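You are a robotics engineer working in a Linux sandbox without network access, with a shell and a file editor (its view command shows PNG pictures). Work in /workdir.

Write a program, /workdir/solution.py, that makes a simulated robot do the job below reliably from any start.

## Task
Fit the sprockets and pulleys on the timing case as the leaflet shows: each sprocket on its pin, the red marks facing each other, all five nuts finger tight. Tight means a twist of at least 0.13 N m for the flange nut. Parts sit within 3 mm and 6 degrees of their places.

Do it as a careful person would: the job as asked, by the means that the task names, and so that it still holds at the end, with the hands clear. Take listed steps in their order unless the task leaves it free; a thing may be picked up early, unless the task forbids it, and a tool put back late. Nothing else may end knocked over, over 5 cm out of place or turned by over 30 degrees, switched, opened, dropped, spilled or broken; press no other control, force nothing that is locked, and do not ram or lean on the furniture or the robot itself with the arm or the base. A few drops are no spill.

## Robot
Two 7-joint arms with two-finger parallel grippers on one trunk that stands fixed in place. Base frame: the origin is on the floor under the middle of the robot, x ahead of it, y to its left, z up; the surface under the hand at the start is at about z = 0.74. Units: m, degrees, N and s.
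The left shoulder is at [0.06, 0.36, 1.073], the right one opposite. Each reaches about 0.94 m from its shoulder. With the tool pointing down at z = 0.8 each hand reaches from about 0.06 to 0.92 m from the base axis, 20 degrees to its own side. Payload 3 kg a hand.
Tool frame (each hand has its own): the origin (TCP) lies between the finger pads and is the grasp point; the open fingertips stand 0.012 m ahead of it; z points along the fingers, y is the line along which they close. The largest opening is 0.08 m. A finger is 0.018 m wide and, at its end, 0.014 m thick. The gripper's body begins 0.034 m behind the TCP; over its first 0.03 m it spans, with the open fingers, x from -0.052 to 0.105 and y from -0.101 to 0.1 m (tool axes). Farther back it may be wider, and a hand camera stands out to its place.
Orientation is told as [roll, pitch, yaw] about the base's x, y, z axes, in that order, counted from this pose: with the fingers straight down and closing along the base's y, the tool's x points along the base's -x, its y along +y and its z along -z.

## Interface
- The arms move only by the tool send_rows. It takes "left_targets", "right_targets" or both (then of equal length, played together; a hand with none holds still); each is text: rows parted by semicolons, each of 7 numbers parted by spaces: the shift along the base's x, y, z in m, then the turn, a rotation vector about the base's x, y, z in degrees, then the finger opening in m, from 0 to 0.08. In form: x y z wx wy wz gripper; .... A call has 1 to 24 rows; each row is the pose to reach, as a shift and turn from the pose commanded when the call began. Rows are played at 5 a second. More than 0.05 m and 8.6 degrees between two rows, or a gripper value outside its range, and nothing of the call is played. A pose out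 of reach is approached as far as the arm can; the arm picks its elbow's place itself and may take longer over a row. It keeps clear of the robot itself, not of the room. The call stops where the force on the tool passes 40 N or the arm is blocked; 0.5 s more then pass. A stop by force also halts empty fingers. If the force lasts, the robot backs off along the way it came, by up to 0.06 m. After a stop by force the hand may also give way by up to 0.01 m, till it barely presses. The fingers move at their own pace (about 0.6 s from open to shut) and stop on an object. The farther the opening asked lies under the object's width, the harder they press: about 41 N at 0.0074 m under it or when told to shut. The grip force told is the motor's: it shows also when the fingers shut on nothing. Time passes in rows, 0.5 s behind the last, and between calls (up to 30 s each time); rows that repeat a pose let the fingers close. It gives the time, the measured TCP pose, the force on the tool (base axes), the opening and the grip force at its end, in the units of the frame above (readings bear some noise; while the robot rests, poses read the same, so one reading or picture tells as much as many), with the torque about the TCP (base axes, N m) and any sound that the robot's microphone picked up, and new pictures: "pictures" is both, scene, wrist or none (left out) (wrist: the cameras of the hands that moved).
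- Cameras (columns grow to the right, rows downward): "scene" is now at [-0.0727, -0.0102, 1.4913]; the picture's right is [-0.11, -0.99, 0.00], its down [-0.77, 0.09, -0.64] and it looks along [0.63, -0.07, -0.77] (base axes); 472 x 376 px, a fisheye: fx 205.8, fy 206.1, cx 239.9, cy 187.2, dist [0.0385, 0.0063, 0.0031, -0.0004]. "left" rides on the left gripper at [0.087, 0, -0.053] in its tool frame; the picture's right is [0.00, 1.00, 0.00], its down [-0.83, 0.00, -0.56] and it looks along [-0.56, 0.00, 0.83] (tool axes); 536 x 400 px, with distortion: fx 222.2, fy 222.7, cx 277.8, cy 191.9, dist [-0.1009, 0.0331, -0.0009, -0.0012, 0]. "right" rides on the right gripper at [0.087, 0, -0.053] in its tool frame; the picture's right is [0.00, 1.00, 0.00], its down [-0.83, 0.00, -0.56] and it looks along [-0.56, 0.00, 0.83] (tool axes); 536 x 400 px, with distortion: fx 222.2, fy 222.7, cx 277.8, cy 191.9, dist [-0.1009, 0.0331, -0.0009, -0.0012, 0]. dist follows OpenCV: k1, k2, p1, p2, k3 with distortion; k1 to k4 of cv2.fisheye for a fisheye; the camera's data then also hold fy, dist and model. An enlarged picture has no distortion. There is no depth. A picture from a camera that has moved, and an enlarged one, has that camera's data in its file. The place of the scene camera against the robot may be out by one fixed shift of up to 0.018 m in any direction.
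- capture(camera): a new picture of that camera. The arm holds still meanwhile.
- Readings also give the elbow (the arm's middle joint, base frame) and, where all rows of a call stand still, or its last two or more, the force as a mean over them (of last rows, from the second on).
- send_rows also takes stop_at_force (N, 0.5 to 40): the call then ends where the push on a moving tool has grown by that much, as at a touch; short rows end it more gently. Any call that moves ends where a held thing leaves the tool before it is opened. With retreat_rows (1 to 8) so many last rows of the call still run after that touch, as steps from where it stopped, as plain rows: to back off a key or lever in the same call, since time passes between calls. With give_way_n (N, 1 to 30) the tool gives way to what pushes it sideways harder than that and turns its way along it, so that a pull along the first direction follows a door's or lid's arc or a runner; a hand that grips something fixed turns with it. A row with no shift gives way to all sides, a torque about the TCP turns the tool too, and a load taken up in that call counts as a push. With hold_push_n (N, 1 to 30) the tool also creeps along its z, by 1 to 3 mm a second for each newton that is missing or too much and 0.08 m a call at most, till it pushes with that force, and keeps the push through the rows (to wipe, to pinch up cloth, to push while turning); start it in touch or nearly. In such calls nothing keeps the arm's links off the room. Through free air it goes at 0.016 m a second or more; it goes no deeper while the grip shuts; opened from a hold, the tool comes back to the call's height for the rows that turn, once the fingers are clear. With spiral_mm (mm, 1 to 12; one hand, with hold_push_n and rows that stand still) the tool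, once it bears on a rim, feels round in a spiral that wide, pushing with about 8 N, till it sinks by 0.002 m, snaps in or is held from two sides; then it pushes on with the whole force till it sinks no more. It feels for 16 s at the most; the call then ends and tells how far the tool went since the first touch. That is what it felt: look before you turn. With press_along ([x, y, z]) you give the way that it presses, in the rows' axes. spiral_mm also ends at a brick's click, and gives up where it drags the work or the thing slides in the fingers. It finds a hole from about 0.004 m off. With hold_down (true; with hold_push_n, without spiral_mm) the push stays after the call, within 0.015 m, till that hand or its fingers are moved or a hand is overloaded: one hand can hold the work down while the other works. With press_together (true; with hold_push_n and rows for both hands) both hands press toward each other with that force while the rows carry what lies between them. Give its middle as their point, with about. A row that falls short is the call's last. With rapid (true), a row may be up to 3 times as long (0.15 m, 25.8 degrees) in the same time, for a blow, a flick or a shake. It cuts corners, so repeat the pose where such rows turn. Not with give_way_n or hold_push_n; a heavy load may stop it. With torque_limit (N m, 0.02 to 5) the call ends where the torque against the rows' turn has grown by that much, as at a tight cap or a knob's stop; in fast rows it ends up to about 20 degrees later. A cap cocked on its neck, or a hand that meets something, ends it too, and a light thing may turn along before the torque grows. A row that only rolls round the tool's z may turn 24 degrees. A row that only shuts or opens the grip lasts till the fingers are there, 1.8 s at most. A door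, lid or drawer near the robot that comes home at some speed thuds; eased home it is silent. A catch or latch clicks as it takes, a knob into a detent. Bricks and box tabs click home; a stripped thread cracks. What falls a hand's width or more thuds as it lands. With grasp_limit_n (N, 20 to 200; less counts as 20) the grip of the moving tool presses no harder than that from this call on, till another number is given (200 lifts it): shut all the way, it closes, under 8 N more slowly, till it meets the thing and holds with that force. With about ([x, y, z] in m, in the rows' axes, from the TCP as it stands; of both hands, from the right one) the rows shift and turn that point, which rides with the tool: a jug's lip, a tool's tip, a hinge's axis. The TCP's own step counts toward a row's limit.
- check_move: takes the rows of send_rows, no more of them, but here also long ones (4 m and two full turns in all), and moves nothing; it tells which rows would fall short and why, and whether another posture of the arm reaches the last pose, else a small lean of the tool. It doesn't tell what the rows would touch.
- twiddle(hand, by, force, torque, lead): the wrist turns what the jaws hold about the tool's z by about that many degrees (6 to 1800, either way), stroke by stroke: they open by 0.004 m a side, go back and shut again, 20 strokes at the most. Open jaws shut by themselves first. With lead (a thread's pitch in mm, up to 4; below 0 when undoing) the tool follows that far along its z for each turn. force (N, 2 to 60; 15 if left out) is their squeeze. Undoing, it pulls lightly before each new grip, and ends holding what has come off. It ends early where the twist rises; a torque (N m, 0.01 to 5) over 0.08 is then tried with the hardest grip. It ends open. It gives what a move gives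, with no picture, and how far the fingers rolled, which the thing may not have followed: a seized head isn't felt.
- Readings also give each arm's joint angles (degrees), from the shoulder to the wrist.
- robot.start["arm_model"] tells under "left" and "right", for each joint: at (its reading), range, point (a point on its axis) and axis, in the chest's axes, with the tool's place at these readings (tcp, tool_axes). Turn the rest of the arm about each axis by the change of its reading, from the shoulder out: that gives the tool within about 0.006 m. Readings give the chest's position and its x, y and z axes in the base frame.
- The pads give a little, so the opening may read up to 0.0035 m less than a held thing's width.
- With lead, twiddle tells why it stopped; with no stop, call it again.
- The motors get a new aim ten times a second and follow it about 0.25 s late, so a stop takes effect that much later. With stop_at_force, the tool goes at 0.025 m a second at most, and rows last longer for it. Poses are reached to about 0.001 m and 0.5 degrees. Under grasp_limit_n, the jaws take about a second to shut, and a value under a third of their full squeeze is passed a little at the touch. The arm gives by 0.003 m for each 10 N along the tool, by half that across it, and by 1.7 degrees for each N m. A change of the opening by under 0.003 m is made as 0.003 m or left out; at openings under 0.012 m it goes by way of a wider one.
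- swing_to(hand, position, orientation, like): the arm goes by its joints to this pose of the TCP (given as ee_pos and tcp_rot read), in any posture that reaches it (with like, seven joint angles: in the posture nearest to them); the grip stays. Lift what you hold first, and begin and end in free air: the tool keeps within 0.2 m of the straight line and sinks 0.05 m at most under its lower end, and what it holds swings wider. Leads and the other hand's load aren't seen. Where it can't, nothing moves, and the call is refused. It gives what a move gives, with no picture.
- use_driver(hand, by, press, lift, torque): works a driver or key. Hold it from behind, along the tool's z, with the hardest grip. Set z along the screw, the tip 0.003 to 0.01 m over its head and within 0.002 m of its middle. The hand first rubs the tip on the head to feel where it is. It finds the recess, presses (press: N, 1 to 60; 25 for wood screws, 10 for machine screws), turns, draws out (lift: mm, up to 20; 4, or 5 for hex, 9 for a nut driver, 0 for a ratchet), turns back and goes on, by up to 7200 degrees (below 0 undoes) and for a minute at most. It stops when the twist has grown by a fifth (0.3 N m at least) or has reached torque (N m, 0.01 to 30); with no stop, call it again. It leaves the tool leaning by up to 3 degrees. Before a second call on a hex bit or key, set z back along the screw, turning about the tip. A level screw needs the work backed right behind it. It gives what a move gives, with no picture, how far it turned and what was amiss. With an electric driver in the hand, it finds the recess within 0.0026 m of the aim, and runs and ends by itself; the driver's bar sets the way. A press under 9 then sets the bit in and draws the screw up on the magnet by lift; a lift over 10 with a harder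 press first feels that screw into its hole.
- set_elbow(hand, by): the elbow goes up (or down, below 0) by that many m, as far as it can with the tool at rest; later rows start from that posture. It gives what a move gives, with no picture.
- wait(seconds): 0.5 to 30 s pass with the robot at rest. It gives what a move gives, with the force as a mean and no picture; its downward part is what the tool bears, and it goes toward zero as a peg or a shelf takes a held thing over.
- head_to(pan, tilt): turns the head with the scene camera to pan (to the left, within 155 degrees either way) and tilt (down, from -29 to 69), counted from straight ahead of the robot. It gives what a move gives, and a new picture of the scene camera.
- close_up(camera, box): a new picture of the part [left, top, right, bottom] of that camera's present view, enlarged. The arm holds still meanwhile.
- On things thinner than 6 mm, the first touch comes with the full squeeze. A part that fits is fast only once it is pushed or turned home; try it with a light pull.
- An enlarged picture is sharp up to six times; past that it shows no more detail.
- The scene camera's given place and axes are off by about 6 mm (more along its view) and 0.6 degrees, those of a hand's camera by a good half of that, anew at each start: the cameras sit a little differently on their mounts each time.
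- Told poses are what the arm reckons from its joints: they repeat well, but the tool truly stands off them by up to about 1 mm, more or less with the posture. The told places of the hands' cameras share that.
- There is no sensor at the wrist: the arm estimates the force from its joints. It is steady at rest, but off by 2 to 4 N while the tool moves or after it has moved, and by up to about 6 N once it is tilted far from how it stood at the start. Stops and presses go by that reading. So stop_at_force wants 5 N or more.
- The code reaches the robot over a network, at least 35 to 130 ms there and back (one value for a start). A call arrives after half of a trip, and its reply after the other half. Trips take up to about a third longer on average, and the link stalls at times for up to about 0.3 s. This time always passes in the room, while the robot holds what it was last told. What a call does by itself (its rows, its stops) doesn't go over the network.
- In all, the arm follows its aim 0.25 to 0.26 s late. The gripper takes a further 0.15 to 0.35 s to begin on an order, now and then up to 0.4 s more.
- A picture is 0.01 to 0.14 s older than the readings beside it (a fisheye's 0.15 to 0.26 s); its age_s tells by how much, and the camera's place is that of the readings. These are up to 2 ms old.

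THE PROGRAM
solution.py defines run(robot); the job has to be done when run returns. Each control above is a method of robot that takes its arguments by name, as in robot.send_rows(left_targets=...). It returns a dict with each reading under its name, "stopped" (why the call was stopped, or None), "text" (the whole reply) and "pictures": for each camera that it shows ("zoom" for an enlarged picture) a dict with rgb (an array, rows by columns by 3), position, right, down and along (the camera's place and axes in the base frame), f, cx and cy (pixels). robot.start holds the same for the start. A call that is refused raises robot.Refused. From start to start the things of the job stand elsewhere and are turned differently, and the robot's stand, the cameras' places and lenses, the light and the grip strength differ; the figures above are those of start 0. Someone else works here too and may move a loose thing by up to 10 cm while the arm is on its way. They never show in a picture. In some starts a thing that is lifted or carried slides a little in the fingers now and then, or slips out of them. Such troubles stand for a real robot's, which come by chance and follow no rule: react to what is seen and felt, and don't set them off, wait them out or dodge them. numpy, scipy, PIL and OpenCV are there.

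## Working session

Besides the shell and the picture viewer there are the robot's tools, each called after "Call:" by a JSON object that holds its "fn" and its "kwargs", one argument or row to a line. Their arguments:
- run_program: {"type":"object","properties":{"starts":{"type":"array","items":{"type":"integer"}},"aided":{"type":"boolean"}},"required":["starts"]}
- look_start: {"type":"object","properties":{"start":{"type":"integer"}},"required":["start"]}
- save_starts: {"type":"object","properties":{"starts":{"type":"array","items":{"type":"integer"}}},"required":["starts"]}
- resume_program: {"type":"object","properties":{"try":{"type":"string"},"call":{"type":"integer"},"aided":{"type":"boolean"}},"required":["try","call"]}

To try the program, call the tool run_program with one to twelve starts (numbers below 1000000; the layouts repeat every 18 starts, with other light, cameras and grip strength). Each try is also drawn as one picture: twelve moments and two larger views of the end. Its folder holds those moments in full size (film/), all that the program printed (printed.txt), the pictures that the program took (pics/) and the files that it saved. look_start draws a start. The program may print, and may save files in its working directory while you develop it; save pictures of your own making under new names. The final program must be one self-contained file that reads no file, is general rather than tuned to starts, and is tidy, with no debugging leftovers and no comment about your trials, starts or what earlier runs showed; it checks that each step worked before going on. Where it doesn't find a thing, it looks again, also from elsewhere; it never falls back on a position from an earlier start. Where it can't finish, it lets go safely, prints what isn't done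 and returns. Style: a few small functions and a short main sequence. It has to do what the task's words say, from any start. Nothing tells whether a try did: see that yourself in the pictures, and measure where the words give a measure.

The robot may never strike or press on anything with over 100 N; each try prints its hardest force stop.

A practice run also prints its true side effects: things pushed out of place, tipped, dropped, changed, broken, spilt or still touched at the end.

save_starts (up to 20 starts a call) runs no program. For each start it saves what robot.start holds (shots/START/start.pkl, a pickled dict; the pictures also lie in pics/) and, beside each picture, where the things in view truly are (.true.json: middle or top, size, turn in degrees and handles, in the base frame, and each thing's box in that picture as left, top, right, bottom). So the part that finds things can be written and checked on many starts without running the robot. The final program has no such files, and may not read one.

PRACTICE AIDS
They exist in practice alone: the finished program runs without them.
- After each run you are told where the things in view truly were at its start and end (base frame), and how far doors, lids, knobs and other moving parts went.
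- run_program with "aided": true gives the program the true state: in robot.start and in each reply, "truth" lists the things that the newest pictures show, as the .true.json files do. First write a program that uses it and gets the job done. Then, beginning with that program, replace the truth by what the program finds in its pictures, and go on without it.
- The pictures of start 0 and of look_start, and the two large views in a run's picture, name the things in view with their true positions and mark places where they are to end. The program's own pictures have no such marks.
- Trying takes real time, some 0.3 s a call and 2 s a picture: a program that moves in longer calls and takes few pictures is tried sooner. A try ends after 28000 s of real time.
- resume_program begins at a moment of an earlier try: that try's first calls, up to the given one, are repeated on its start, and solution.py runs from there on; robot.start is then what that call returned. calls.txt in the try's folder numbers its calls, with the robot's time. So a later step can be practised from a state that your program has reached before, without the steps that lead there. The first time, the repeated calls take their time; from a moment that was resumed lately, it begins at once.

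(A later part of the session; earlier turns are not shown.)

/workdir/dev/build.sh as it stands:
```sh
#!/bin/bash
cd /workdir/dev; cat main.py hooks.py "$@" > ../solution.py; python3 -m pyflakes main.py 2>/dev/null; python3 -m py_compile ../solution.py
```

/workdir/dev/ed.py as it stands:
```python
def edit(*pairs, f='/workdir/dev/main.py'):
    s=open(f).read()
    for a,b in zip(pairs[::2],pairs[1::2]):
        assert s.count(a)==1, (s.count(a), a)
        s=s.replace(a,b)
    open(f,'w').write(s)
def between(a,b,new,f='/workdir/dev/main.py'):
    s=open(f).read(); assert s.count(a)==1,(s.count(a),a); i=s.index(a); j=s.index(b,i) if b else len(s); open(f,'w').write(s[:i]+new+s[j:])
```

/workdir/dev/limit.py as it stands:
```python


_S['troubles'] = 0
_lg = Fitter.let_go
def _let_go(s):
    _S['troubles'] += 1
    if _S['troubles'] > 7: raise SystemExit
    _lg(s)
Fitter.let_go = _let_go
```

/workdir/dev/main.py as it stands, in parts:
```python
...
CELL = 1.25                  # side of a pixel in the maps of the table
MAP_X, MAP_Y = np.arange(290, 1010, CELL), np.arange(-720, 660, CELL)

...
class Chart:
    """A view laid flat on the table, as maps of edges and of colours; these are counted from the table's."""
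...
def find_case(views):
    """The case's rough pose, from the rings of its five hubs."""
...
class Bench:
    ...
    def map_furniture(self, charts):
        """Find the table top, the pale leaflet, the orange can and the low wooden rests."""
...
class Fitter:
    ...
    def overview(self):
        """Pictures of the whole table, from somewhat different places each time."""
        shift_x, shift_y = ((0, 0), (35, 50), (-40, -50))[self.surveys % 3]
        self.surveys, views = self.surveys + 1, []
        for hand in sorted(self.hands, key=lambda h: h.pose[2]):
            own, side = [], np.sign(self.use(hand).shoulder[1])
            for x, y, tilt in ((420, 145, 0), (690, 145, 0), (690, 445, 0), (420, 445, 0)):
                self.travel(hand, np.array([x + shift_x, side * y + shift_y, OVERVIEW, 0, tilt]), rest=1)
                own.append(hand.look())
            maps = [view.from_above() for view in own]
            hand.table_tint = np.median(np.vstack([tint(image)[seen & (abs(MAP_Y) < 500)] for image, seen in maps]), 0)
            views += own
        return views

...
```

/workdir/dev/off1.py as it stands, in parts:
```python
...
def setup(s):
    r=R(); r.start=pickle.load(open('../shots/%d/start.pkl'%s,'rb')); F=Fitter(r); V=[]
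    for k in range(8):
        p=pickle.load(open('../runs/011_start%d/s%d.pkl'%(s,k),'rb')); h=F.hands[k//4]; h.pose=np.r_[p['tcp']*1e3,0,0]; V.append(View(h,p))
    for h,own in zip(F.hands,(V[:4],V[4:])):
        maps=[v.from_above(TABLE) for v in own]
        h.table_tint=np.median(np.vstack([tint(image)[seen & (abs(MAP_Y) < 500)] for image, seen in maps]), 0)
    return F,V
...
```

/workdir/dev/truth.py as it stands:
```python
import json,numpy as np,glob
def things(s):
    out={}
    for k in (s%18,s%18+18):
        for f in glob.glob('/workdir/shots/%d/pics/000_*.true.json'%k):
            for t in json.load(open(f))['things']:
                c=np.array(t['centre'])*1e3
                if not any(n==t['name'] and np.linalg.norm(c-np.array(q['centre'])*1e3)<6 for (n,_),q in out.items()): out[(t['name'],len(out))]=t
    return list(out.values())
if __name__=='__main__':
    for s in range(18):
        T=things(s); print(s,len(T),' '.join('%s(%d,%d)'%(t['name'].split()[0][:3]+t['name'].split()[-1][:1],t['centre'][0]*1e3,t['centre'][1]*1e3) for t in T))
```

```bash
cd /workdir; sed -n '/CHOOSE/,$p' runs/022_start6/log.txt | sed 's/  */ /g; s/ tall \[.*//' | cut -c1-210 | sed -n 22,175p
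```

```text
 132.4 144 c68 send l 6 [708.9 135.7 864.8] [-0.3, 0.3, -86.7] F [0.8, -3.1, -0.5] T -0.11 g22.7 
 132.4 144 c68 truth drive pin [709. 130. 855.] 94.0 tilt 90
 134.8 147 c69 send l 9 [406.2 5.5 864.5] [-0.3, 0.4, -50.1] F [1.8, -2.6, -0.7] T -0.04 g22.7 
 134.8 147 c69 truth drive pin [410. 0. 855.] 131.0 tilt 90
 136.2 149 c70 send l 4 [405.6 5.1 766.6] [-0.1, 0.2, -50.1] F [0.7, -1.0, 0.5] T -0.06 g22.7 
 136.2 149 c70 truth drive pin [409. 0. 757.] 130.0 tilt 90
 138.6 151 c71 send l 10 [405.7 4.8 754. ] [-0.1, 0.2, -50.1] F [0.7, -0.6, 0.2] T 0.03 g22.7 {'stop_at_force': 6} STOP stopped in row 9 (left hand): touch 
 138.6 151 c71 truth drive pin [410. 0. 744.] 130.0 tilt 90
 140.2 153 c72 send l 2 [405.8 4.8 754. ] [-0.1, 0.2, -50.1] F [0.7, -0.5, 0.2] T 0.03 g29.8 
 142.0 154 c73 send l 6 [405.7 5.1 864.3] [-0.2, 0.2, -50.0] F [1.5, -2.6, -0.3] T -0.06 g29.8 
 146.0 157 c74 send l 16 [409.8 0.3 865.2] [0.0, -0.1, 40.0] F [2.1, -1.2, 0.1] T -0.16 g29.8 
 149.5 162 c76 send l 12 [410.2 0.2 865. ] [0.0, 0.0, -20.0] F [1.3, -1.1, -0.8] T 0.11 g29.8 
 149.5 163 c77 seen v025 drive 0 [410. -0.75 741.17 -0.02 0. ] d [-0. -0.75 0. ] share 0.45 {'0@741': 0.45, '90@741': 0.42}
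 149.5 163 c77 seen v025,v026 drive 90 [409.99 -0.02 741.17 39.8 0. ] d [-0.01 -0.02 0. ] share 0.74 {'0@741': 0.24, '90@741': 0.74}
 149.5 163 c77 LOCATE True
 149.5 164 c77 CHOOSE drive pin->far cam lie 90 [409.99 -0.02 741.17 39.8 0. ] left (8, 7) take [ -7.29 0. 15.72 0. -31. ] put [10.89 20.48 53. ] goal [ 430. -140. 740.19 -110. 0. ] direct False
 153.5 167 c78 send l 9 [404.2 -5.1 865.1] [-0.2, -30.9, 40.1] F [0.8, -2.1, -2.0] T -0.19 g14.7 
 155.3 168 c79 send l 6 [404.5 -4.4 769.1] [-0.1, -31.0, 40.0] F [1.1, -2.5, -1.0] T -0.06 g14.7 
 156.9 170 c80 send l 5 [405.1 -4.2 756.5] [-0.1, -31.0, 40.0] F [0.9, -2.7, -1.2] T 0.05 g14.7 {'stop_at_force': 10} 
 158.3 171 c81 send l 2 [405. -4.2 756.5] [-0.1, -31.0, 40.0] F [0.8, -2.8, -1.2] T 0.04 g6.6 
 158.3 171 c81 truth drive pin [410. -1. 744.] 130.0 tilt 90
 160.0 174 c82 send l 6 [404.2 -3.9 864.5] [-0.1, -31.0, 40.0] F [1.8, -2.2, -0.3] T -0.09 g6.6 
 160.0 174 c82 truth drive pin [410. 0. 853.] 130.0 tilt 90
 163.7 179 c83 send l 22 [ 419.2 -103. 864.9] [-0.1, 26.0, -61.7] F [0.0, -1.5, 0.1] T -0.22 g0.0 STOP stopped in row 16 (left hand): the held thing left the tool ['heard: thud']
 163.7 179 c83 truth drive pin [347. 4. 745.] 31.0 tilt 89
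 163.7 179 c83 TROUBLE in attempt the left hand was stopped: stopped in row 16 (left hand): the held thing left the tool; the commanded pose is now the measured one
 164.8 180 c84 send l 2 [ 419.2 -102.9 864.8] [-0.1, 26.1, -61.6] F [-0.3, -1.6, 0.8] T -0.25 g6.1 
 164.8 180 c84 truth drive pin [343. 9. 744.] 35.0 tilt 90
 165.6 181 c85 send l 1 [ 419.2 -102.9 864.8] [-0.1, 26.1, -61.6] F [-0.2, -1.7, 0.8] T -0.24 g6.1 
 170.6 184 c86 send l 18 [ 350.7 540.1 1090.1] [-0.1, 0.0, -0.2] F [2.0, -1.8, -0.3] T -0.16 g6.1 
 174.1 187 c87 send l 11 [ 455.1 195.5 1089.9] [0.0, 0.0, -0.2] F [1.2, -1.9, -0.9] T -0.06 g6.1 
 176.5 190 c89 send l 8 [ 725.1 195.1 1089.9] [0.0, 0.0, -0.3] F [-0.1, -0.1, -0.1] T -0.08 g6.1 
 179.8 193 c91 send l 9 [ 725.5 494.4 1090.3] [-0.1, 0.0, -0.2] F [1.0, -1.1, -1.5] T -0.09 g6.1 
 182.1 195 c93 send l 8 [ 454.9 494.4 1090.1] [-0.1, -0.1, -0.2] F [2.2, -2.2, -0.8] T 0.0 g6.1 
 183.4 197 c95 send l 3 [ 350.1 539.6 1090.1] [-0.1, -0.2, -0.3] F [1.4, -1.1, -0.4] T -0.13 g6.1 
 186.6 200 c96 send r 13 [ 454.7 -94.7 1090.3] [-0.2, 0.0, 0.2] F [-0.3, -2.2, 0.8] T -0.06 g80.0 
 188.8 203 c98 send r 8 [ 724.9 -95.4 1089.5] [-0.2, 0.0, 0.2] F [0.4, 0.4, 2.2] T -0.07 g80.0 
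 191.3 205 c100 send r 9 [ 724.5 -394.6 1089.9] [-0.1, -0.1, 0.2] F [0.3, 0.1, 1.4] T 0.11 g80.0 
 193.6 208 c102 send r 8 [ 455.2 -395.1 1090.1] [-0.1, -0.2, 0.2] F [0.8, 0.4, 0.0] T -0.14 g80.0 
 193.6 219 c103 FIND_PARTS cam s(711,241) cam s(506,147) idler(677,-551) tensi(579,-220) belt (848,-342) sproc(687,385) sproc(686,329) crank(580,-327) flang(800,-69) flang(541,-84) flang(703,-277) flang(603,-44
 205.8 227 c104 send r 5 [ 349.5 -539.5 1090. ] [0.0, -0.2, 0.3] F [0.0, 0.3, 2.2] T 0.04 g80.0 
 209.3 230 c105 send l 14 [383.5 183.1 865. ] [0.0, 0.3, -29.9] F [1.6, -1.7, -0.3] T -0.12 g6.1 
 209.3 231 c106 seen v035 drive 0 [383.43 184.86 741.17 0. 0. ] d [-0.05 0.86 0. ] share 0.83 {'0@741': 0.83, '90@741': 0.36}
 209.3 231 c106 LOCATE True
 209.3 231 c106 CHOOSE drive pin->far cam lie 0 [383.43 184.86 741.17 0. 0. ] left (8, 9) take [ -3. 0. 25.5 -30. 0. ] put [-3. 25.5 0. ] goal [700.51 63.14 756.19 30.12 0. ] direct True
 211.3 233 c107 send l 1 [380.9 185.4 865.1] [0.0, 0.2, -29.9] F [1.2, -1.7, 0.7] T 0.01 g17.0 
 212.9 234 c108 send l 5 [381.3 185.9 786.6] [0.0, 0.3, -29.9] F [0.2, -0.7, 0.2] T 0.2 g17.0 
 215.0 236 c109 send l 4 [380.7 186.9 786.8] [-0.1, 0.2, -29.9] F [0.9, -1.7, 0.3] T 0.18 g17.0 
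 216.4 237 c110 send l 4 [380.6 187. 786.7] [0.0, 0.2, -29.9] F [0.9, -1.8, 0.3] T 0.18 g17.0 
 218.4 238 c111 send l 7 [380.7 186.1 766.5] [-0.1, 0.2, -29.9] F [1.6, -1.1, 0.3] T 0.09 g17.0 {'stop_at_force': 10} 
 219.8 240 c112 send l 2 [380.7 186.1 766.7] [-0.1, 0.2, -29.9] F [1.6, -1.2, 0.7] T 0.08 g6.9 
 222.1 243 c113 send l 5 [381.2 184.6 864.9] [0.0, 0.3, -29.9] F [0.3, -1.4, -0.1] T 0.0 g6.9 
 222.1 243 c113 truth drive pin [383. 183. 850.] 156.0 tilt 0
 225.6 248 c114 send l 11 [699.2 63.6 864.7] [0.2, 0.0, 0.3] F [1.0, -1.4, -0.8] T -0.05 g6.9 
 225.6 248 c114 truth drive pin [702. 63. 850.] -173.0 tilt 0
 225.6 248 c115 align v036 in_hand 1 [ -3.17 0.13 25.21 -30. -0.72] d [-0.17 0.13 -0.12 0. -0.72] share 0.66
 225.6 248 c115 align v036 in_hand 1 [ -5.5 0.02 28.75 -30. 1.45] d [-2.5 0.02 -0.58 0. 1.45] share 0.45
 225.6 249 c115 align v036 in_hand 1 [ -2.45 0.13 33.68 -30. -0.16] d [ 0.55 0.13 0.35 0. -0.16] share 0.35
 227.5 250 c116 send l 5 [698.1 63.6 798.1] [0.2, 0.1, 0.3] F [2.0, -0.8, -0.1] T 0.04 g6.9 
 227.5 250 c116 truth drive pin [701. 63. 783.] -173.0 tilt 0
 229.0 252 c117 send l 5 [698.9 63. 782.7] [0.2, 0.0, 0.3] F [-1.3, 0.1, 3.5] T 0.03 g6.9 {'stop_at_force': 14} 
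 229.0 252 c117 truth drive pin [701. 63. 768.] -173.0 tilt 0
 230.8 254 c118 send l 2 [698.8 63. 782.8] [0.2, 0.0, 0.3] F [0.4, -0.8, -0.4] T 0.03 g13.9 
 232.4 256 c119 send l 5 [699.1 62.8 864.6] [0.2, 0.1, 0.3] F [1.6, -1.9, -1.2] T -0.08 g13.9 
 232.4 256 c119 ATTEMPT drive pin->far cam
 233.8 257 c120 send l 4 [701.7 63.3 865.1] [0.2, 0.1, 0.3] F [1.0, -2.5, -1.1] T -0.09 g13.9 
 233.8 258 c121 seen v037 drive 0 [701.41 62.91 758.72 0.18 0. ] d [-0. -0.47 1.55] share 0.60 {'0@757': 0.6, '0@762': 0.39, '0@767': 0.44}
 233.8 258 c121 LOCATE True
 233.8 258 c121 IS_HOME True [-0. -0.47 1.55 -0. 0. ]
 237.9 261 c122 send l 16 [ 350.2 538.9 1089.6] [-0.2, 0.0, 0.1] F [1.3, -2.6, -0.6] T -0.18 g13.9 
 242.1 264 c123 send r 18 [347.8 5.6 865. ] [-0.1, -0.2, 50.0] F [-0.4, -3.5, -0.1] T 0.08 g80.0 
 245.7 267 c125 send r 12 [348.2 5.7 864.8] [-0.1, 0.1, -9.8] F [-1.0, 0.8, 0.8] T -0.15 g80.0 
 245.7 268 c126 seen v038 drive 90 [341.52 8.21 739.2 118.39 0. ] d [-6.53 2.57 0. ] share 0.44 {'0@739': 0.16, '90@739': 0.44}
 245.7 269 c126 seen v038,v039 drive 90 [342.19 8.72 739.2 124.79 0. ] d [-5.86 3.08 0. ] share 0.68 {'0@739': 0.12, '90@739': 0.68}
 245.7 269 c126 LOCATE True
 245.7 270 c126 CHOOSE drive pin->near cam lie 90 [342.19 8.72 739.2 124.79 0. ] right (8, 7) take [ -7.29 0. 15.72 0. -31. ] put [10.89 20.48 53. ] goal [ 430. -140. 740.19 110. 0. ] direct False
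 251.2 273 c127 send r 19 [346.1 3.2 865.3] [-0.4, -31.1, 125.4] F [1.7, 0.7, -0.8] T -0.1 g14.6 
 253.0 274 c128 send r 6 [346.3 3.1 766.9] [-0.4, -31.1, 125.2] F [1.9, 1.7, -1.7] T 0.21 g14.6 
 254.6 275 c129 send r 5 [346.1 2.9 755.4] [-0.4, -31.1, 125.1] F [0.4, 0.9, 1.6] T 0.03 g14.6 {'stop_at_force': 10} 
 256.0 277 c130 send r 2 [346.1 2.9 755.3] [-0.4, -31.1, 125.1] F [0.6, 0.8, 0.4] T 0.04 g6.7 
 256.0 277 c130 truth drive pin [342. 8. 745.] 35.0 tilt 90
 257.7 279 c131 send r 6 [345.8 2.4 864.9] [-0.3, -31.1, 125.1] F [1.9, -0.1, -1.6] T 0.18 g6.7 
 257.7 279 c131 truth drive pin [342. 8. 854.] 34.0 tilt 90
 260.7 282 c132 send r 12 [ 426.1 -130. 865.2] [0.4, 52.9, 110.8] F [0.3, 2.3, 3.3] T -0.04 g6.7 
 260.7 282 c132 truth drive pin [ 430. -139. 857.] -63.0 tilt 6
 262.1 284 c133 send r 4 [ 425.9 -129.3 774.9] [0.0, 52.8, 110.2] F [-0.5, 1.1, 3.2] T 0.09 g6.7 
 262.1 284 c133 truth drive pin [ 429. -139. 767.] -63.0 tilt 6
 264.8 286 c134 send r 10 [ 426.5 -130.2 759.9] [0.0, 52.8, 110.2] F [-0.8, 2.1, 4.9] T 0.22 g6.7 {'stop_at_force': 6} STOP stopped in row 10 (right hand): touch 
 264.8 286 c134 truth drive pin [ 430. -139. 752.] -63.0 tilt 6
 266.1 287 c135 send r 2 [ 426.5 -130.2 759.8] [0.0, 52.8, 110.2] F [-1.0, 2.1, 4.6] T 0.22 g13.8 
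 266.1 287 c135 truth drive pin [ 429. -138. 752.] -63.0 tilt 0
 267.9 288 c136 send r 6 [ 426. -130.4 865.2] [0.0, 52.8, 110.2] F [-1.6, 1.7, 3.9] T 0.16 g13.8 
 272.1 291 c137 send r 17 [ 350. -540.2 1090.5] [0.1, -0.1, -0.2] F [-0.5, 0.3, -1.6] T -0.1 g13.8 
 276.9 295 c138 send l 21 [ 429.9 -139.7 864.7] [0.1, 0.0, -69.9] F [0.4, -0.5, -1.8] T -0.07 g13.9 
 276.9 297 c139 seen v040 drive 0 [ 430.26 -138.77 741.17 0.01 0. ] d [0.26 1.23 0. ] share 0.84 {'0@741': 0.84, '90@741': 0.4}
 276.9 297 c139 LOCATE True
 282.0 300 c140 send l 19 [ 349.2 539.6 1089.8] [0.0, 0.1, -0.1] F [0.3, -2.4, -0.8] T -0.07 g13.9 
 285.6 303 c141 send r 15 [ 430.2 -138.7 864.5] [0.0, 0.0, 29.9] F [-1.4, 1.2, -0.8] T -0.28 g13.8 
 285.6 304 c142 seen v041 drive 0 [ 428.49 -138. 739.2 -4.19 0. ] d [-1.77 0.78 0. ] share 0.86 {'0@739': 0.86, '90@739': 0.39}
 285.6 304 c142 LOCATE True
 285.6 304 c142 CHOOSE drive pin->near cam lie 0 [ 428.49 -138. 739.2 -4.19 0. ] right (8, 9) take [-3. 0. 25.5 40. 0. ] put [-3. 25.5 0. ] goal [618.51 62.97 756.19 140.12 0. ] direct True
 287.5 306 c143 send r 1 [ 426.3 -139.8 864.9] [0.0, 0.0, 35.6] F [0.3, -1.0, 0.7] T -0.05 g16.6 
 289.3 307 c144 send r 6 [ 425.8 -139.6 784.8] [0.0, 0.0, 35.6] F [-0.8, -0.1, 2.6] T 0.11 g16.6 
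 291.3 308 c145 send r 7 [ 426.4 -140.2 764.6] [0.0, 0.0, 35.6] F [1.8, 0.6, 0.4] T 0.16 g16.6 {'stop_at_force': 10} 
 292.7 309 c146 send r 2 [ 426.4 -140.2 764.5] [0.0, 0.0, 35.6] F [1.9, 0.3, 0.4] T 0.16 g6.9 
 294.4 311 c147 send r 6 [ 426.4 -140.9 864.6] [0.0, 0.1, 35.6] F [0.0, 0.5, -1.4] T -0.15 g6.9 
 294.4 311 c147 truth drive pin [ 430. -139. 852.] -63.0 tilt 0
 299.4 316 c148 send r 22 [620. 62.5 865. ] [0.1, 0.0, -179.9] F [0.6, -1.4, -0.8] T 0.04 g6.9 
 299.4 316 c148 truth drive pin [617. 62. 852.] 81.0 tilt 0
 299.4 317 c149 align v042 in_hand 1 [-3.23 -0.29 25.33 40. -0.45] d [-0.23 -0.29 -0.07 0. -0.45] share 0.52
 299.4 317 c149 align v042 in_hand 1 [-5.71 -0.07 28.79 40. 1.46] d [-2.71 -0.07 -0.61 0. 1.46] share 0.49
 299.4 317 c149 align v042 in_hand 1 [-3.2 0.1 33.39 40. 0.07] d [-0.2 0.1 -0.01 0. 0.07] share 0.21
 301.2 319 c150 send r 5 [620.6 62.7 796.2] [0.1, 0.0, -179.9] F [0.4, 0.8, 0.4] T 0.06 g6.9 
 301.2 319 c150 truth drive pin [617. 63. 784.] 81.0 tilt 0
 302.8 320 c151 send r 5 [622. 63. 780.4] [0.0, 0.1, -180.0] F [2.5, -1.1, 5.5] T -0.01 g6.9 {'stop_at_force': 14} 
 302.8 320 c151 truth drive pin [619. 63. 768.] 81.0 tilt 0
 304.4 322 c152 send r 2 [622.1 63. 780.5] [0.1, -0.1, -180.0] F [0.7, -0.2, 1.4] T 0.01 g13.9 
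 306.0 323 c153 send r 5 [622. 63.2 865.1] [0.1, 0.0, -179.9] F [-2.0, -1.4, -0.1] T 0.02 g13.9 
 306.0 323 c153 ATTEMPT drive pin->near cam
 307.4 324 c154 send r 4 [617.4 62.7 865.4] [0.1, -0.1, -180.0] F [0.4, -1.1, -0.2] T 0.07 g13.9 
 307.4 325 c155 seen v043 drive 0 [617.6 62.79 755.86 180.06 0. ] d [ 0. -0.02 0.66] share 0.61 {'0@755': 0.61, '0@760': 0.4, '0@765': 0.37}
 307.4 325 c155 LOCATE True
 307.4 325 c155 IS_HOME True [ 0. -0.02 0.66 -0. 0. ]
 307.4 325 c155 END
```

```bash
cd /workdir; sed -n '/LOCATE/,$p' runs/022_start6/log.txt | sed 's/  */ /g; s/ tall \[.*//' | cut -c1-230 | sed -n 1,26p; cd dev; python3 - <<'E'
from off1 import *
for s in range(12):
    F,V=setup(s); F.bench.case=find_case(V); F.bench.map_furniture([Chart(v) for v in V]); t=F.bench.top
    print(s,F.bench.case[:2],t.min(0),t.max(0))
E
```

```text
 93.4 102 c50 LOCATE True
 93.4 102 c50 CHOOSE drive pin->far cam lie 90 [688.03 128.67 741.17 -1.05 0. ] left (0, 0) take [ -6.5 0. 20. -90. 0. ] put [-6.5 20. 0. ] goal [713.02 128.22 741.17 -1.05 0. ] direct False
 98.5 106 c51 send l 9 [688.1 135.7 864.7] [-0.2, 0.0, -91.1] F [0.4, -0.2, -1.2] T -0.14 g0.0 
 100.2 108 c52 send l 6 [688. 135.2 773.3] [0.1, -0.1, -91.0] F [1.1, -0.9, -0.6] T -0.05 g0.0 
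 101.8 109 c53 send l 5 [688.1 135.5 761.3] [0.1, -0.1, -91.0] F [0.2, -0.9, 0.0] T 0.01 g0.0 {'stop_at_force': 10} 
 104.0 111 c54 send l 8 [688.2 134.9 760.1] [0.1, -0.1, -91.0] F [-1.9, -0.3, 7.0] T -0.08 g0.0 {'hold_push_n': 7} 
 107.2 116 c55 send l 13 [712.7 135. 759.9] [0.0, -0.1, -91.1] F [-2.6, -2.0, 7.0] T -0.15 g0.0 {'hold_push_n': 7} 
 107.2 116 c55 truth drive pin [709. 130. 744.] 93.0 tilt 90
 109.1 117 c56 send l 6 [712.6 135.2 862.5] [0.1, -0.1, -91.0] F [0.6, -1.8, -1.7] T -0.19 g0.0 
 110.9 119 c57 send l 4 [713.1 128.6 861.8] [0.1, -0.1, -91.0] F [1.0, -1.4, -1.1] T -0.15 g0.0 
 112.2 120 c58 send l 4 [712.9 128.4 864.6] [-0.4, 0.0, -91.0] F [1.3, -1.4, -1.9] T -0.17 g0.0 
 116.3 124 c60 send l 12 [713.3 128.3 864.7] [-0.3, 0.3, -151.0] F [2.8, -1.7, 0.1] T -0.05 g0.0 
 116.3 125 c61 seen v022 drive 90 [709.65 128.08 741.17 -3.1 0. ] d [-3.37 -0.13 0. ] share 0.42 {'0@741': 0.23, '0@757': 0.22, '90@741': 0.42, '90@757': 0.35}
 122.1 131 c62 send l 16 [691.4 167.7 865.3] [-0.1, -20.1, -61.4] F [1.3, -2.1, -1.2] T -0.12 g0.0 
 122.1 132 c63 seen v022,v023 drive 90 [709.68 128.32 741.17 -0.13 0. ] d [-3.34 0.11 0. ] share 0.37 {'0@741': 0.24, '0@757': 0.2, '90@741': 0.37, '90@757': 0.3}
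 122.1 134 c63 seen v023,v024 drive 90 [709.6 129.61 741.17 183.12 0. ] d [-3.43 1.39 0. ] share 0.62 {'0@741': 0.3, '0@757': 0.19, '90@741': 0.62, '90@757': 0.38}
 122.1 134 c63 LOCATE True
 122.1 134 c63 CHOOSE drive pin->far cam lie 90 [709.6 129.61 741.17 183.12 0. ] left (24, 9) take [ -6.5 0. 12.8 -270. 0. ] put [-6.5 12.8 0. ] goal [410. 0. 740.19 220. 0. ] direct False
 126.1 137 c64 send l 5 [709.1 136.2 865.5] [-0.3, 0.3, -86.8] F [1.9, -1.9, -0.7] T -0.01 g33.0 
 127.9 138 c65 send l 6 [709.3 135.9 766.3] [-0.2, 0.2, -86.7] F [1.8, -0.4, -0.2] T 0.06 g33.0 
 129.5 140 c66 send l 5 [709.1 135.8 754.3] [-0.2, 0.3, -86.7] F [1.6, -1.7, -0.1] T 0.03 g33.0 {'stop_at_force': 10} 
 130.7 142 c67 send l 2 [709.1 135.8 754.3] [-0.2, 0.3, -86.7] F [1.6, -1.7, -0.2] T 0.04 g22.7 
 132.4 144 c68 send l 6 [708.9 135.7 864.8] [-0.3, 0.3, -86.7] F [0.8, -3.1, -0.5] T -0.11 g22.7 
 132.4 144 c68 truth drive pin [709. 130. 855.] 94.0 tilt 90
 134.8 147 c69 send l 9 [406.2 5.5 864.5] [-0.3, 0.4, -50.1] F [1.8, -2.6, -0.7] T -0.04 g22.7 
 134.8 147 c69 truth drive pin [410. 0. 855.] 131.0 tilt 90
0 [710.5  12.5] [ 302.5 -720. ] [1008.8  557.5]
1 [615.5  61. ] [ 290. -685.] [1008.8  603.8]
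2 [611.8 114.7] [ 290.  -641.2] [1008.8  658.8]
3 [610.5 213.8] [ 290. -540.] [996.2 658.8]
4 [659.3  61. ] [ 290.  -688.8] [1008.8  610. ]
5 [606.8  63.8] [ 290.  -691.2] [997.5 611.2]
6 [656.8  61.5] [ 290.  -687.5] [1008.8  607.5]
7 [610.5 112.5] [ 290.  -636.2] [1000.   658.8]
8 [604.2  58.8] [ 290.  -696.2] [1000.  605.]
9 [609.2 158.8] [ 290. -590.] [997.5 658.8]
10 [661.8 159.7] [ 290.  -586.2] [1008.8  658.8]
11 [606.8 169. ] [ 290.  -586.2] [997.5 658.8]
```

View /workdir/runs/022_start6/film.png

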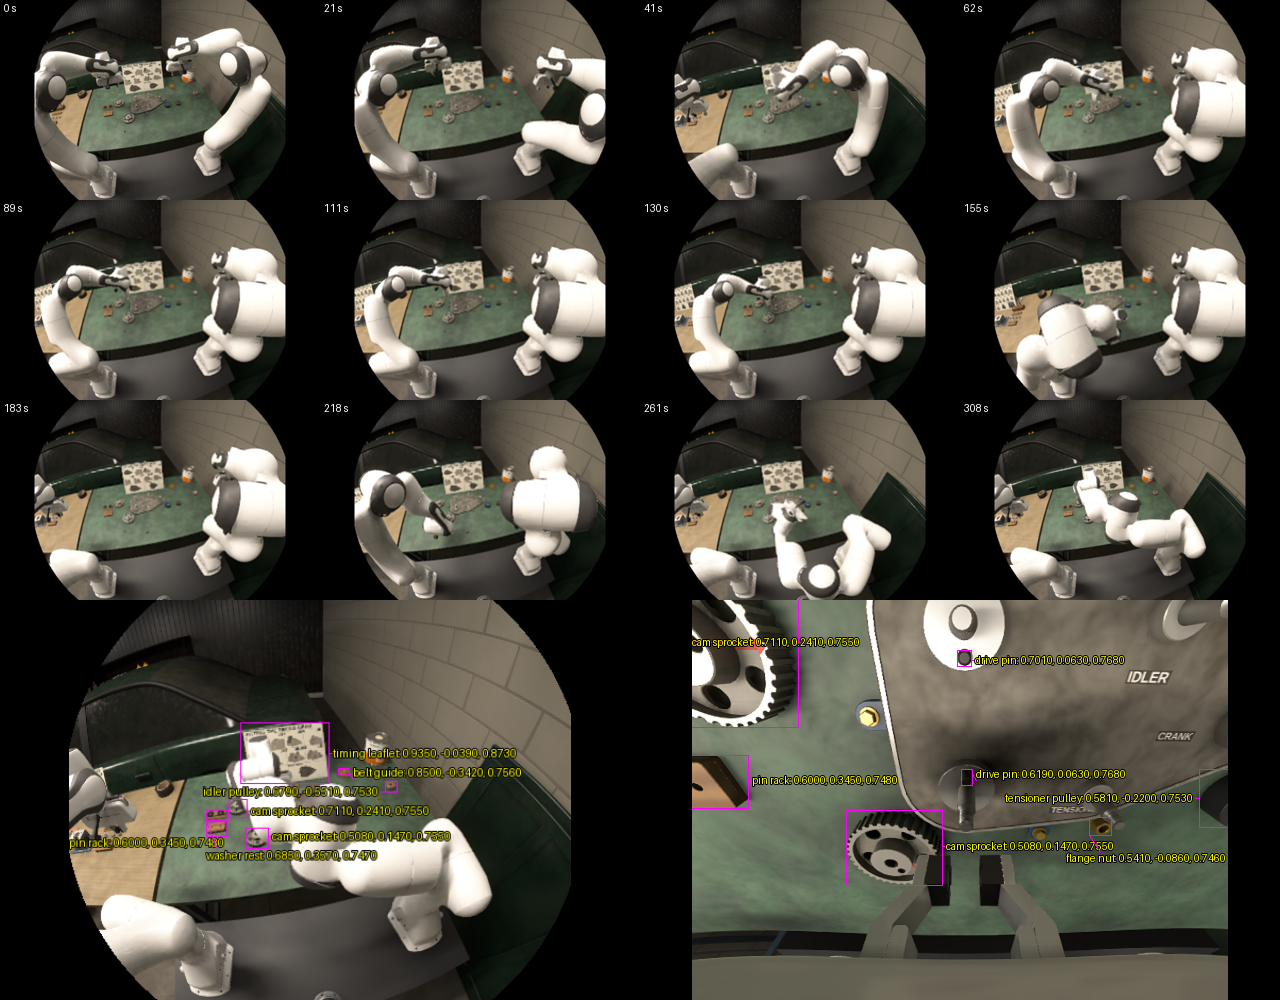

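```bash
cd /workdir/dev; nproc; python3 - <<'E'
from ed import *
edit("np.arange(290, 1010, CELL), np.arange(-720, 660, CELL)","np.arange(240, 1010, CELL), np.arange(-740, 700, CELL)",
"((0, 0), (35, 50), (-40, -50))","((0, 0), (35, 50), (-60, -50))")
E
python3 off1.py 0 1 3 7 11 2>&1 | cut -c1-700; ./build.sh limit.py
```

```text
2
0 [710.5  12.5 740.    0.    0. ] 15 [4.1 6.5 2.1 1.1 2.6 2.7 3.  1.6 3.7 2.6 2.8 3.6 2.9 5.8 1.3] t 3.0 12.3
    drive:l-11/0v3 drive:l-14/-180v3 cam s:l28/-30v3 cam s:l12/-160v3 sproc:l-56/-30v3 sproc:l-6/-30v3 crank:r-29/30v3 belt :r*w56,t-36>-36,20/0v3(470,0) r40/10v3 tensi:r-27/30v3 idler:r7/20v3 flang:r-1/30v3 flang:r15/30v3 flang:r0/10v3 flang:r10/20v3 flang:r-6/20v3 t 2.7
1 [615.5  61.  740.   -1.    0. ] 15 [6.2 7.9 1.8 5.3 2.8 5.8 6.2 3.9 5.1 6.6 5.6 3.1 4.7 8.7 7.8] t 2.8 11.8
    drive:l-14/-1v3 drive:l11/-181v3 cam s:l-110/-21v3 cam s:l2/-181v3 sproc:l-37/-31v3 sproc:l3/-31v3 crank:r67/-31v3 belt :r-4/19v3 tensi:l-54/-41v3 idler:r1/19v3 flang:r-34/29v3 flang:l-25/-31v3 flang:r-32/19v3 flang:r-85/29v3 flang:r-33/19v3 t 2.4
3 [610.5 213.8 740.    0.    0. ] 15 [2.8 2.4 3.2 1.7 7.8 1.1 1.2 2.6 7.  6.9 5.5 4.2 3.9 3.4 5.6] t 2.6 12.2
    drive:l*w8,t-22>-22,-56/-60v3(410,-220) l-60/0v3 drive:r64/180v3 cam s:l70/-20v3 cam s:l71/-20v3 sproc:l54/-10v3 sproc:l14/-20v3 crank:r-43/70v3 belt :r16/30v3 tensi:r52/40v3 idler:l-21/-30v3 flang:l13/-10v3 flang:r68/50v3 flang:r23/30v3 flang:l-61/-30v3 flang:r-13/30v3 t 5.4
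7 [610.5 112.5 740.    0.    0. ] 15 [1.1 2.  3.2 1.8 1.4 0.4 2.3 1.9 1.8 0.8 2.8 3.1 1.9 1.7 1.3] t 2.9 12.3
    drive:l-80/0v3 drive:l2/-180v3 cam s:l-2/-20v3 cam s:l-21/-30v3 sproc:l-58/-20v3 sproc:l-8/-30v3 crank:r65/-70v3 belt :r5/20v3 tensi:r3/40v3 idler:r76/30v3 flang:r42/40v3 flang:r0/40v3 flang:r32/30v3 flang:r27/40v3 flang:r-22/30v3 t 3.0
11 [606.8 169.  740.    1.    0. ] 15 [ 8.7 14.9  2.4  7.4  2.5  8.3  8.1  2.  12.8  4.4  3.6  3.8  9.7  7.   6.8] t 3.0 11.9
    drive:l*w8,t-12>-12,-5/-60v3(410,-280) l-60/1v3 drive:l2/-179v3 cam s:l63/-19v3 cam s:l-38/21v3 sproc:l-39/-19v3 sproc:l11/-19v3 crank:l30/-79v3 belt :r8/31v3 tensi:r35/41v3 idler:r19/31v3 flang:l-23/-19v3 flang:r41/41v3 flang:r-1/31v3 flang:r*w17,t-36>-36,67/90v2(410,-20) r40/41v3 flang:r23/31v3 t 8.7
```

Call:
{"fn": "run_program", "kwargs": {
  "starts": [12,18,21,22,23,25],
  "aided": true
}}

```text
start 12: the program ran to its end; ended at 1470 s after 365 calls; force stops 0; side effects: none; picture: runs/023_start12/film.png
truly, at the start (base frame, m): drive pin middle [0.549, 0.345, 0.752], turned -27.0 degrees; cam sprocket middle [0.484, 0.127, 0.755], turned -122.0 degrees; sprocket washer middle [0.774, 0.192, 0.756], turned -90.0 degrees; drive pin middle [0.901, 0.263, 0.752], turned 128.0 degrees; cam sprocket middle [0.66, 0.127, 0.755], turned -88.0 degrees; sprocket washer middle [0.773, 0.136, 0.756], turned -90.0 degrees; crank sprocket middle [0.578, -0.33, 0.753], turned 133.0 degrees; belt guide middle [0.784, -0.491, 0.756], turned -106.0 degrees; idler pulley middle [0.498, -0.224, 0.753], turned -53.0 degrees; tensioner pulley middle [0.92, -0.421, 0.753], turned 47.0 degrees; flange nut middle [0.723, -0.363, 0.746], turned 180.0 degrees; flange nut middle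 [0.699, -0.308, 0.746], turned 87.0 degrees; flange nut middle [0.768, -0.377, 0.746], turned -32.0 degrees; flange nut middle [0.7, -0.595, 0.746], turned 87.0 degrees; flange nut middle [0.595, -0.426, 0.746], turned -152.0 degrees; pin rack middle [0.6, 0.245, 0.748], turned -90.0 degrees
truly, at the end (base frame, m): drive pin middle [0.619, -0.037, 0.768], turned 151.0 degrees; cam sprocket middle [0.603, -0.037, 0.783], turned 1.0 degrees; sprocket washer middle [0.603, -0.036, 0.8], turned -109.0 degrees; drive pin middle [0.701, -0.037, 0.768], turned 74.0 degrees; cam sprocket middle [0.717, -0.037, 0.783], turned -180.0 degrees; sprocket washer middle [0.717, -0.037, 0.8], turned -80.0 degrees; crank sprocket middle [0.66, -0.262, 0.781], turned -90.0 degrees; belt guide middle [0.66, -0.263, 0.796], turned -87.0 degrees; idler pulley middle [0.726, -0.167, 0.781], turned -53.0 degrees; tensioner pulley middle [0.594, -0.154, 0.781], turned 67.0 degrees; flange nut middle [0.603, -0.037, 0.809], turned -139.0 degrees; flange nut middle [0.717, -0.037, 0.809], turned 121.0 degrees; flange nut middle [0.66, -0.262, 0.804], turned -40.0 degrees; flange nut middle [0.726, -0.167, 0.801], turned 98.0 degrees; flange nut middle [0.594, -0.154, 0.801], turned -130.0 degrees

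start 18: the program ran to its end; ended at 1487 s after 362 calls; force stops 0; side effects: none; picture: runs/023_start18/film.png
truly, at the start (base frame, m): drive pin middle [0.781, 0.14, 0.752], turned 49.0 degrees; cam sprocket middle [0.53, 0.13, 0.755], turned -122.0 degrees; sprocket washer middle [0.718, 0.338, 0.756], turned -86.0 degrees; drive pin middle [0.671, 0.192, 0.752], turned -4.0 degrees; cam sprocket middle [0.846, 0.302, 0.755], turned 172.0 degrees; sprocket washer middle [0.722, 0.283, 0.756], turned -86.0 degrees; crank sprocket middle [0.7, -0.605, 0.753], turned -149.0 degrees; belt guide middle [0.936, -0.398, 0.756], turned -80.0 degrees; idler pulley middle [0.565, -0.293, 0.753], turned 177.0 degrees; tensioner pulley middle [0.812, -0.184, 0.753], turned -157.0 degrees; flange nut middle [0.746, -0.351, 0.746], turned 149.0 degrees; flange nut middle [0.649, -0.434, 0.746], turned -80.0 degrees; flange nut middle [0.765, -0.528, 0.746], turned -156.0 degrees; flange nut middle [0.843, -0.382, 0.746], turned 30.0 degrees; flange nut middle [0.637, -0.347, 0.746], turned -135.0 degrees
truly, at the end (base frame, m): cam sprocket middle [0.767, 0.013, 0.783], turned -179.0 degrees; sprocket washer middle [0.653, 0.013, 0.8], turned -116.0 degrees; drive pin middle [0.669, 0.013, 0.768], turned -169.0 degrees; cam sprocket middle [0.653, 0.013, 0.783], turned -1.0 degrees; sprocket washer middle [0.767, 0.013, 0.8], turned -56.0 degrees; crank sprocket middle [0.71, -0.212, 0.781], turned -88.0 degrees; belt guide middle [0.71, -0.212, 0.796], turned -132.0 degrees; idler pulley middle [0.776, -0.117, 0.781], turned -173.0 degrees; tensioner pulley middle [0.644, -0.104, 0.781], turned -97.0 degrees; flange nut middle [0.767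, 0.013, 0.809], turned 163.0 degrees; flange nut middle [0.644, -0.104, 0.801], turned -70.0 degrees; flange nut middle [0.776, -0.117, 0.801], turned -130.0 degrees; flange nut middle [0.71, -0.212, 0.804], turned 19.0 degrees; flange nut middle [0.653, 0.013, 0.809], turned -139.0 degrees

start 21: the program ran to its end; ended at 491 s after 256 calls; force stops 0; side effects: none; picture: runs/023_start21/film.png
truly, at the start (base frame, m): cam sprocket middle [0.471, 0.382, 0.755], turned 91.0 degrees; sprocket washer middle [0.642, 0.523, 0.756], turned -96.0 degrees; drive pin middle [0.807, 0.419, 0.752], turned 94.0 degrees; cam sprocket middle [0.642, 0.353, 0.755], turned -90.0 degrees; sprocket washer middle [0.636, 0.467, 0.756], turned -96.0 degrees; crank sprocket middle [0.593, -0.225, 0.753], turned 157.0 degrees; belt guide middle [0.782, -0.233, 0.756], turned -84.0 degrees; idler pulley middle [0.7, -0.004, 0.753], turned -51.0 degrees; tensioner pulley middle [0.418, 0.07, 0.753], turned -148.0 degrees; flange nut middle [0.589, -0.109, 0.746], turned -22.0 degrees; flange nut middle [0.448, -0.097, 0.746], turned 149.0 degrees; flange nut middle [0.514, -0.292, 0.746], turned -103.0 degrees; flange nut middle [0.486, 0.023, 0.746], turned -17.0 degrees; flange nut middle [0.706, -0.168, 0.746], turned -67.0 degrees; pin rack middle [0.55, 0.495, 0.748], turned -90.0 degrees; washer rest middle [0.639, 0.495, 0.747], turned -96.0 degrees
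truly, at the end (base frame, m): cam sprocket middle [0.553, 0.213, 0.783], turned -1.0 degrees; sprocket washer middle [0.553, 0.212, 0.8], turned -126.0 degrees; drive pin middle [0.569, 0.213, 0.768], turned -121.0 degrees; cam sprocket middle [0.667, 0.213, 0.783], turned -178.0 degrees; sprocket washer middle [0.667, 0.212, 0.8], turned -156.0 degrees; crank sprocket middle [0.596, -0.12, 0.753], turned -158.0 degrees; belt guide middle [0.782, -0.233, 0.756], turned -84.0 degrees; idler pulley middle [0.7, -0.004, 0.753], turned -51.0 degrees; tensioner pulley middle [0.418, 0.07, 0.753], turned -148.0 degrees; flange nut middle [0.575, -0.067, 0.746], turned 23.0 degrees; flange nut middle [0.486, 0.023, 0.746], turned -17.0 degrees; flange nut middle [0.706, -0.168, 0.746], turned -67.0 degrees; guide rest middle [0.782, -0.233, 0.747], turned -84.0 degrees; timing leaflet middle [0.866, 0.151, 0.873], turned -89.0 degrees; pin rack middle [0.55, 0.495, 0.748], turned -90.0 degrees
crank sprocket at the crank stud: the right hand was stopped: stopped in row 8 (right hand): the held thing left the tool; the commanded pose is now the measured one
crank sprocket at the crank stud: the fingers did not get hold of it
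crank sprocket at the crank stud: the fingers did not get hold of it
crank sprocket at the crank stud: the fingers did not get hold of it
crank sprocket at the crank stud: the fingers did not get hold of it
crank sprocket at the crank stud: the fingers did not get hold of it
crank sprocket at the crank stud: the fingers did not get hold of it
crank sprocket at the crank stud: the fingers did not get hold of it

start 22: the program ran to its end; ended at 1685 s after 503 calls; force stops 2, the hardest at 40 N; side effects: none; picture: runs/023_start22/film.png
truly, at the start (base frame, m): drive pin middle [0.734, 0.35, 0.752], turned 68.0 degrees; cam sprocket middle [0.515, 0.155, 0.755], turned 139.0 degrees; sprocket washer middle [0.676, 0.416, 0.756], turned -85.0 degrees; drive pin middle [0.79, 0.154, 0.752], turned 53.0 degrees; cam sprocket middle [0.84, 0.337, 0.755], turned 68.0 degrees; sprocket washer middle [0.681, 0.36, 0.756], turned -85.0 degrees; crank sprocket middle [0.597, -0.283, 0.753], turned -60.0 degrees; belt guide middle [0.773, -0.345, 0.756], turned -101.0 degrees; idler pulley middle [0.716, -0.222, 0.753], turned 33.0 degrees; tensioner pulley middle [0.458, -0.089, 0.753], turned -166.0 degrees; flange nut middle [0.766, -0.515, 0.746], turned -101.0 degrees; flange nut middle [0.706, -0.427, 0.746], turned -148.0 degrees; flange nut middle [0.891, -0.335, 0.746], turned 87.0 degrees; flange nut middle [0.605, -0.369, 0.746], turned 177.0 degrees; flange nut middle [0.546, -0.363, 0.746], turned 5.0 degrees; pin rack middle [0.6, 0.345, 0.748], turned -90.0 degrees
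truly, at the end (base frame, m): drive pin middle [0.619, 0.063, 0.768], turned -106.0 degrees; cam sprocket middle [0.717, 0.063, 0.783], turned -177.0 degrees; sprocket washer middle [0.602, 0.063, 0.8], turned -115.0 degrees; drive pin middle [0.701, 0.063, 0.768], turned 52.0 degrees; cam sprocket middle [0.603, 0.063, 0.783], turned -2.0 degrees; sprocket washer middle [0.717, 0.063, 0.8], turned -66.0 degrees; crank sprocket middle [0.66, -0.162, 0.781], turned -87.0 degrees; belt guide middle [0.661, -0.163, 0.796], turned -81.0 degrees; idler pulley middle [0.726, -0.067, 0.781], turned 62.0 degrees; tensioner pulley middle [0.594, -0.054, 0.781], turned -165.0 degrees; flange nut middle [0.726, -0.067, 0.801], turned -70.0 degrees; flange nut middle [0.594, -0.054, 0.801], turned -120.0 degrees; flange nut middle [0.717, 0.063, 0.809], turned 103.0 degrees; flange nut middle [0.66, -0.162, 0.804], turned 152.0 degrees; flange nut middle [0.603, 0.063, 0.809], turned 51.0 degrees
cam sprocket at the far cam stud: the left hand was stopped: stopped in row 4 (left hand): the held thing left the tool; the commanded pose is now the measured one
cam sprocket at the near cam stud: the left hand was stopped: stopped in row 4 (left hand): the held thing left the tool; the commanded pose is now the measured one
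flange nut at the far cam stud: the right hand was stopped: stopped in row 4 (right hand): the force on the tool passed its limit at 40 N (the readings are from after the stop); the commanded pose is now the measured one
flange nut at the near cam stud: the right hand was stopped: stopped in row 6 (right hand): the held thing left the tool; the commanded pose is now the measured one
flange nut at the tensioner stud: the right hand was stopped: stopped in row 6 (right hand): the held thing left the tool; the commanded pose is now the measured one

start 23: the program ran to its end; ended at 569 s after 277 calls; force stops 0; side effects: none; picture: runs/023_start23/film.png
truly, at the start (base frame, m): drive pin middle [0.447, 0.073, 0.752], turned 99.0 degrees; cam sprocket middle [0.529, 0.22, 0.755], turned -13.0 degrees; sprocket washer middle [0.668, 0.382, 0.756], turned -101.0 degrees; drive pin middle [0.655, 0.166, 0.752], turned -2.0 degrees; cam sprocket middle [0.809, 0.388, 0.755], turned 31.0 degrees; sprocket washer middle [0.657, 0.327, 0.756], turned -101.0 degrees; crank sprocket middle [0.544, -0.201, 0.753], turned -141.0 degrees; belt guide middle [0.706, -0.422, 0.756], turned -118.0 degrees; idler pulley middle [0.673, -0.283, 0.753], turned -6.0 degrees; tensioner pulley middle [0.682, -0.198, 0.753], turned 173.0 degrees; flange nut middle [0.454, -0.124, 0.746], turned 50.0 degrees; flange nut middle [0.415, -0.373, 0.746], turned 95.0 degrees; flange nut middle [0.619, -0.506, 0.746], turned -67.0 degrees; flange nut middle [0.806, -0.336, 0.746], turned -175.0 degrees; flange nut middle [0.807, -0.239, 0.746], turned -111.0 degrees; timing leaflet middle [0.871, 0.02, 0.873], turned -92.0 degrees
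truly, at the end (base frame, m): drive pin middle [0.569, 0.063, 0.768], turned -127.0 degrees; cam sprocket middle [0.667, 0.063, 0.783], turned 179.0 degrees; sprocket washer middle [0.668, 0.382, 0.756], turned -101.0 degrees; drive pin middle [0.651, 0.063, 0.768], turned 8.0 degrees; cam sprocket middle [0.809, 0.388, 0.755], turned 31.0 degrees; sprocket washer middle [0.657, 0.327, 0.756], turned -101.0 degrees; crank sprocket middle [0.544, -0.201, 0.753], turned -141.0 degrees; belt guide middle [0.706, -0.422, 0.756], turned -118.0 degrees; idler pulley middle [0.673, -0.283, 0.753], turned -6.0 degrees; tensioner pulley middle [0.682, -0.198, 0.753], turned 173.0 degrees; flange nut middle [0.454, -0.124, 0.746], turned 50.0 degrees; flange nut middle [0.415, -0.373, 0.746], turned 95.0 degrees; flange nut middle [0.619, -0.506, 0.746], turned -67.0 degrees; flange nut middle [0.806, -0.336, 0.746], turned -175.0 degrees; flange nut middle [0.807, -0.239, 0.746], turned -111.0 degrees; pin rack middle [0.55, 0.345, 0.748], turned -90.0 degrees
drive pin at the near cam stud: it does not go on
Stopped: too many attempts. Not fitted: cam sprocket (far cam), cam sprocket (near cam), sprocket washer (far cam), sprocket washer (near cam), crank sprocket (crank), belt guide (crank), tensioner pulley (tensioner), idler pulley (idler), flange nut (far cam), flange nut (near cam), flange nut (crank), flange nut (tensioner), flange nut (idler).

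start 25: the program ran to its end; ended at 1319 s after 336 calls; force stops 0; side effects: none; picture: runs/023_start25/film.png
truly, at the start (base frame, m): drive pin middle [0.644, 0.418, 0.752], turned 152.0 degrees; cam sprocket middle [0.38, 0.097, 0.755], turned 9.0 degrees; sprocket washer middle [0.645, 0.325, 0.756], turned -88.0 degrees; drive pin middle [0.545, 0.184, 0.752], turned 30.0 degrees; cam sprocket middle [0.752, 0.306, 0.755], turned -162.0 degrees; sprocket washer middle [0.646, 0.269, 0.756], turned -88.0 degrees; crank sprocket middle [0.394, -0.374, 0.753], turned 45.0 degrees; belt guide middle [0.713, -0.273, 0.756], turned -105.0 degrees; idler pulley middle [0.811, -0.289, 0.753], turned 46.0 degrees; tensioner pulley middle [0.634, -0.384, 0.753], turned -157.0 degrees; flange nut middle [0.464, -0.068, 0.746], turned 12.0 degrees; flange nut middle [0.55, -0.179, 0.746], turned 30.0 degrees; flange nut middle [0.633, -0.28, 0.746], turned -58.0 degrees; flange nut middle [0.619, -0.472, 0.746], turned 68.0 degrees; flange nut middle [0.431, -0.31, 0.746], turned 177.0 degrees; washer rest middle [0.646, 0.297, 0.747], turned -88.0 degrees
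truly, at the end (base frame, m): drive pin middle [0.569, 0.113, 0.768], turned -31.0 degrees; cam sprocket middle [0.553, 0.113, 0.783], turned -2.0 degrees; sprocket washer middle [0.553, 0.112, 0.8], turned -118.0 degrees; drive pin middle [0.651, 0.113, 0.768], turned 120.0 degrees; cam sprocket middle [0.667, 0.113, 0.783], turned -178.0 degrees; sprocket washer middle [0.667, 0.112, 0.8], turned -48.0 degrees; crank sprocket middle [0.61, -0.112, 0.781], turned -92.0 degrees; belt guide middle [0.61, -0.112, 0.796], turned -95.0 degrees; idler pulley middle [0.676, -0.017, 0.781], turned -4.0 degrees; tensioner pulley middle [0.544, -0.004, 0.781], turned -118.0 degrees; flange nut middle [0.667, 0.113, 0.809], turned -10.0 degrees; flange nut middle [0.553, 0.113, 0.809], turned 49.0 degrees; flange nut middle [0.61, -0.112, 0.804], turned -81.0 degrees; flange nut middle [0.676, -0.017, 0.801], turned 120.0 degrees; flange nut middle [0.544, -0.004, 0.801], turned -170.0 degrees; pin rack middle [0.55, 0.395, 0.748], turned -90.0 degrees
```

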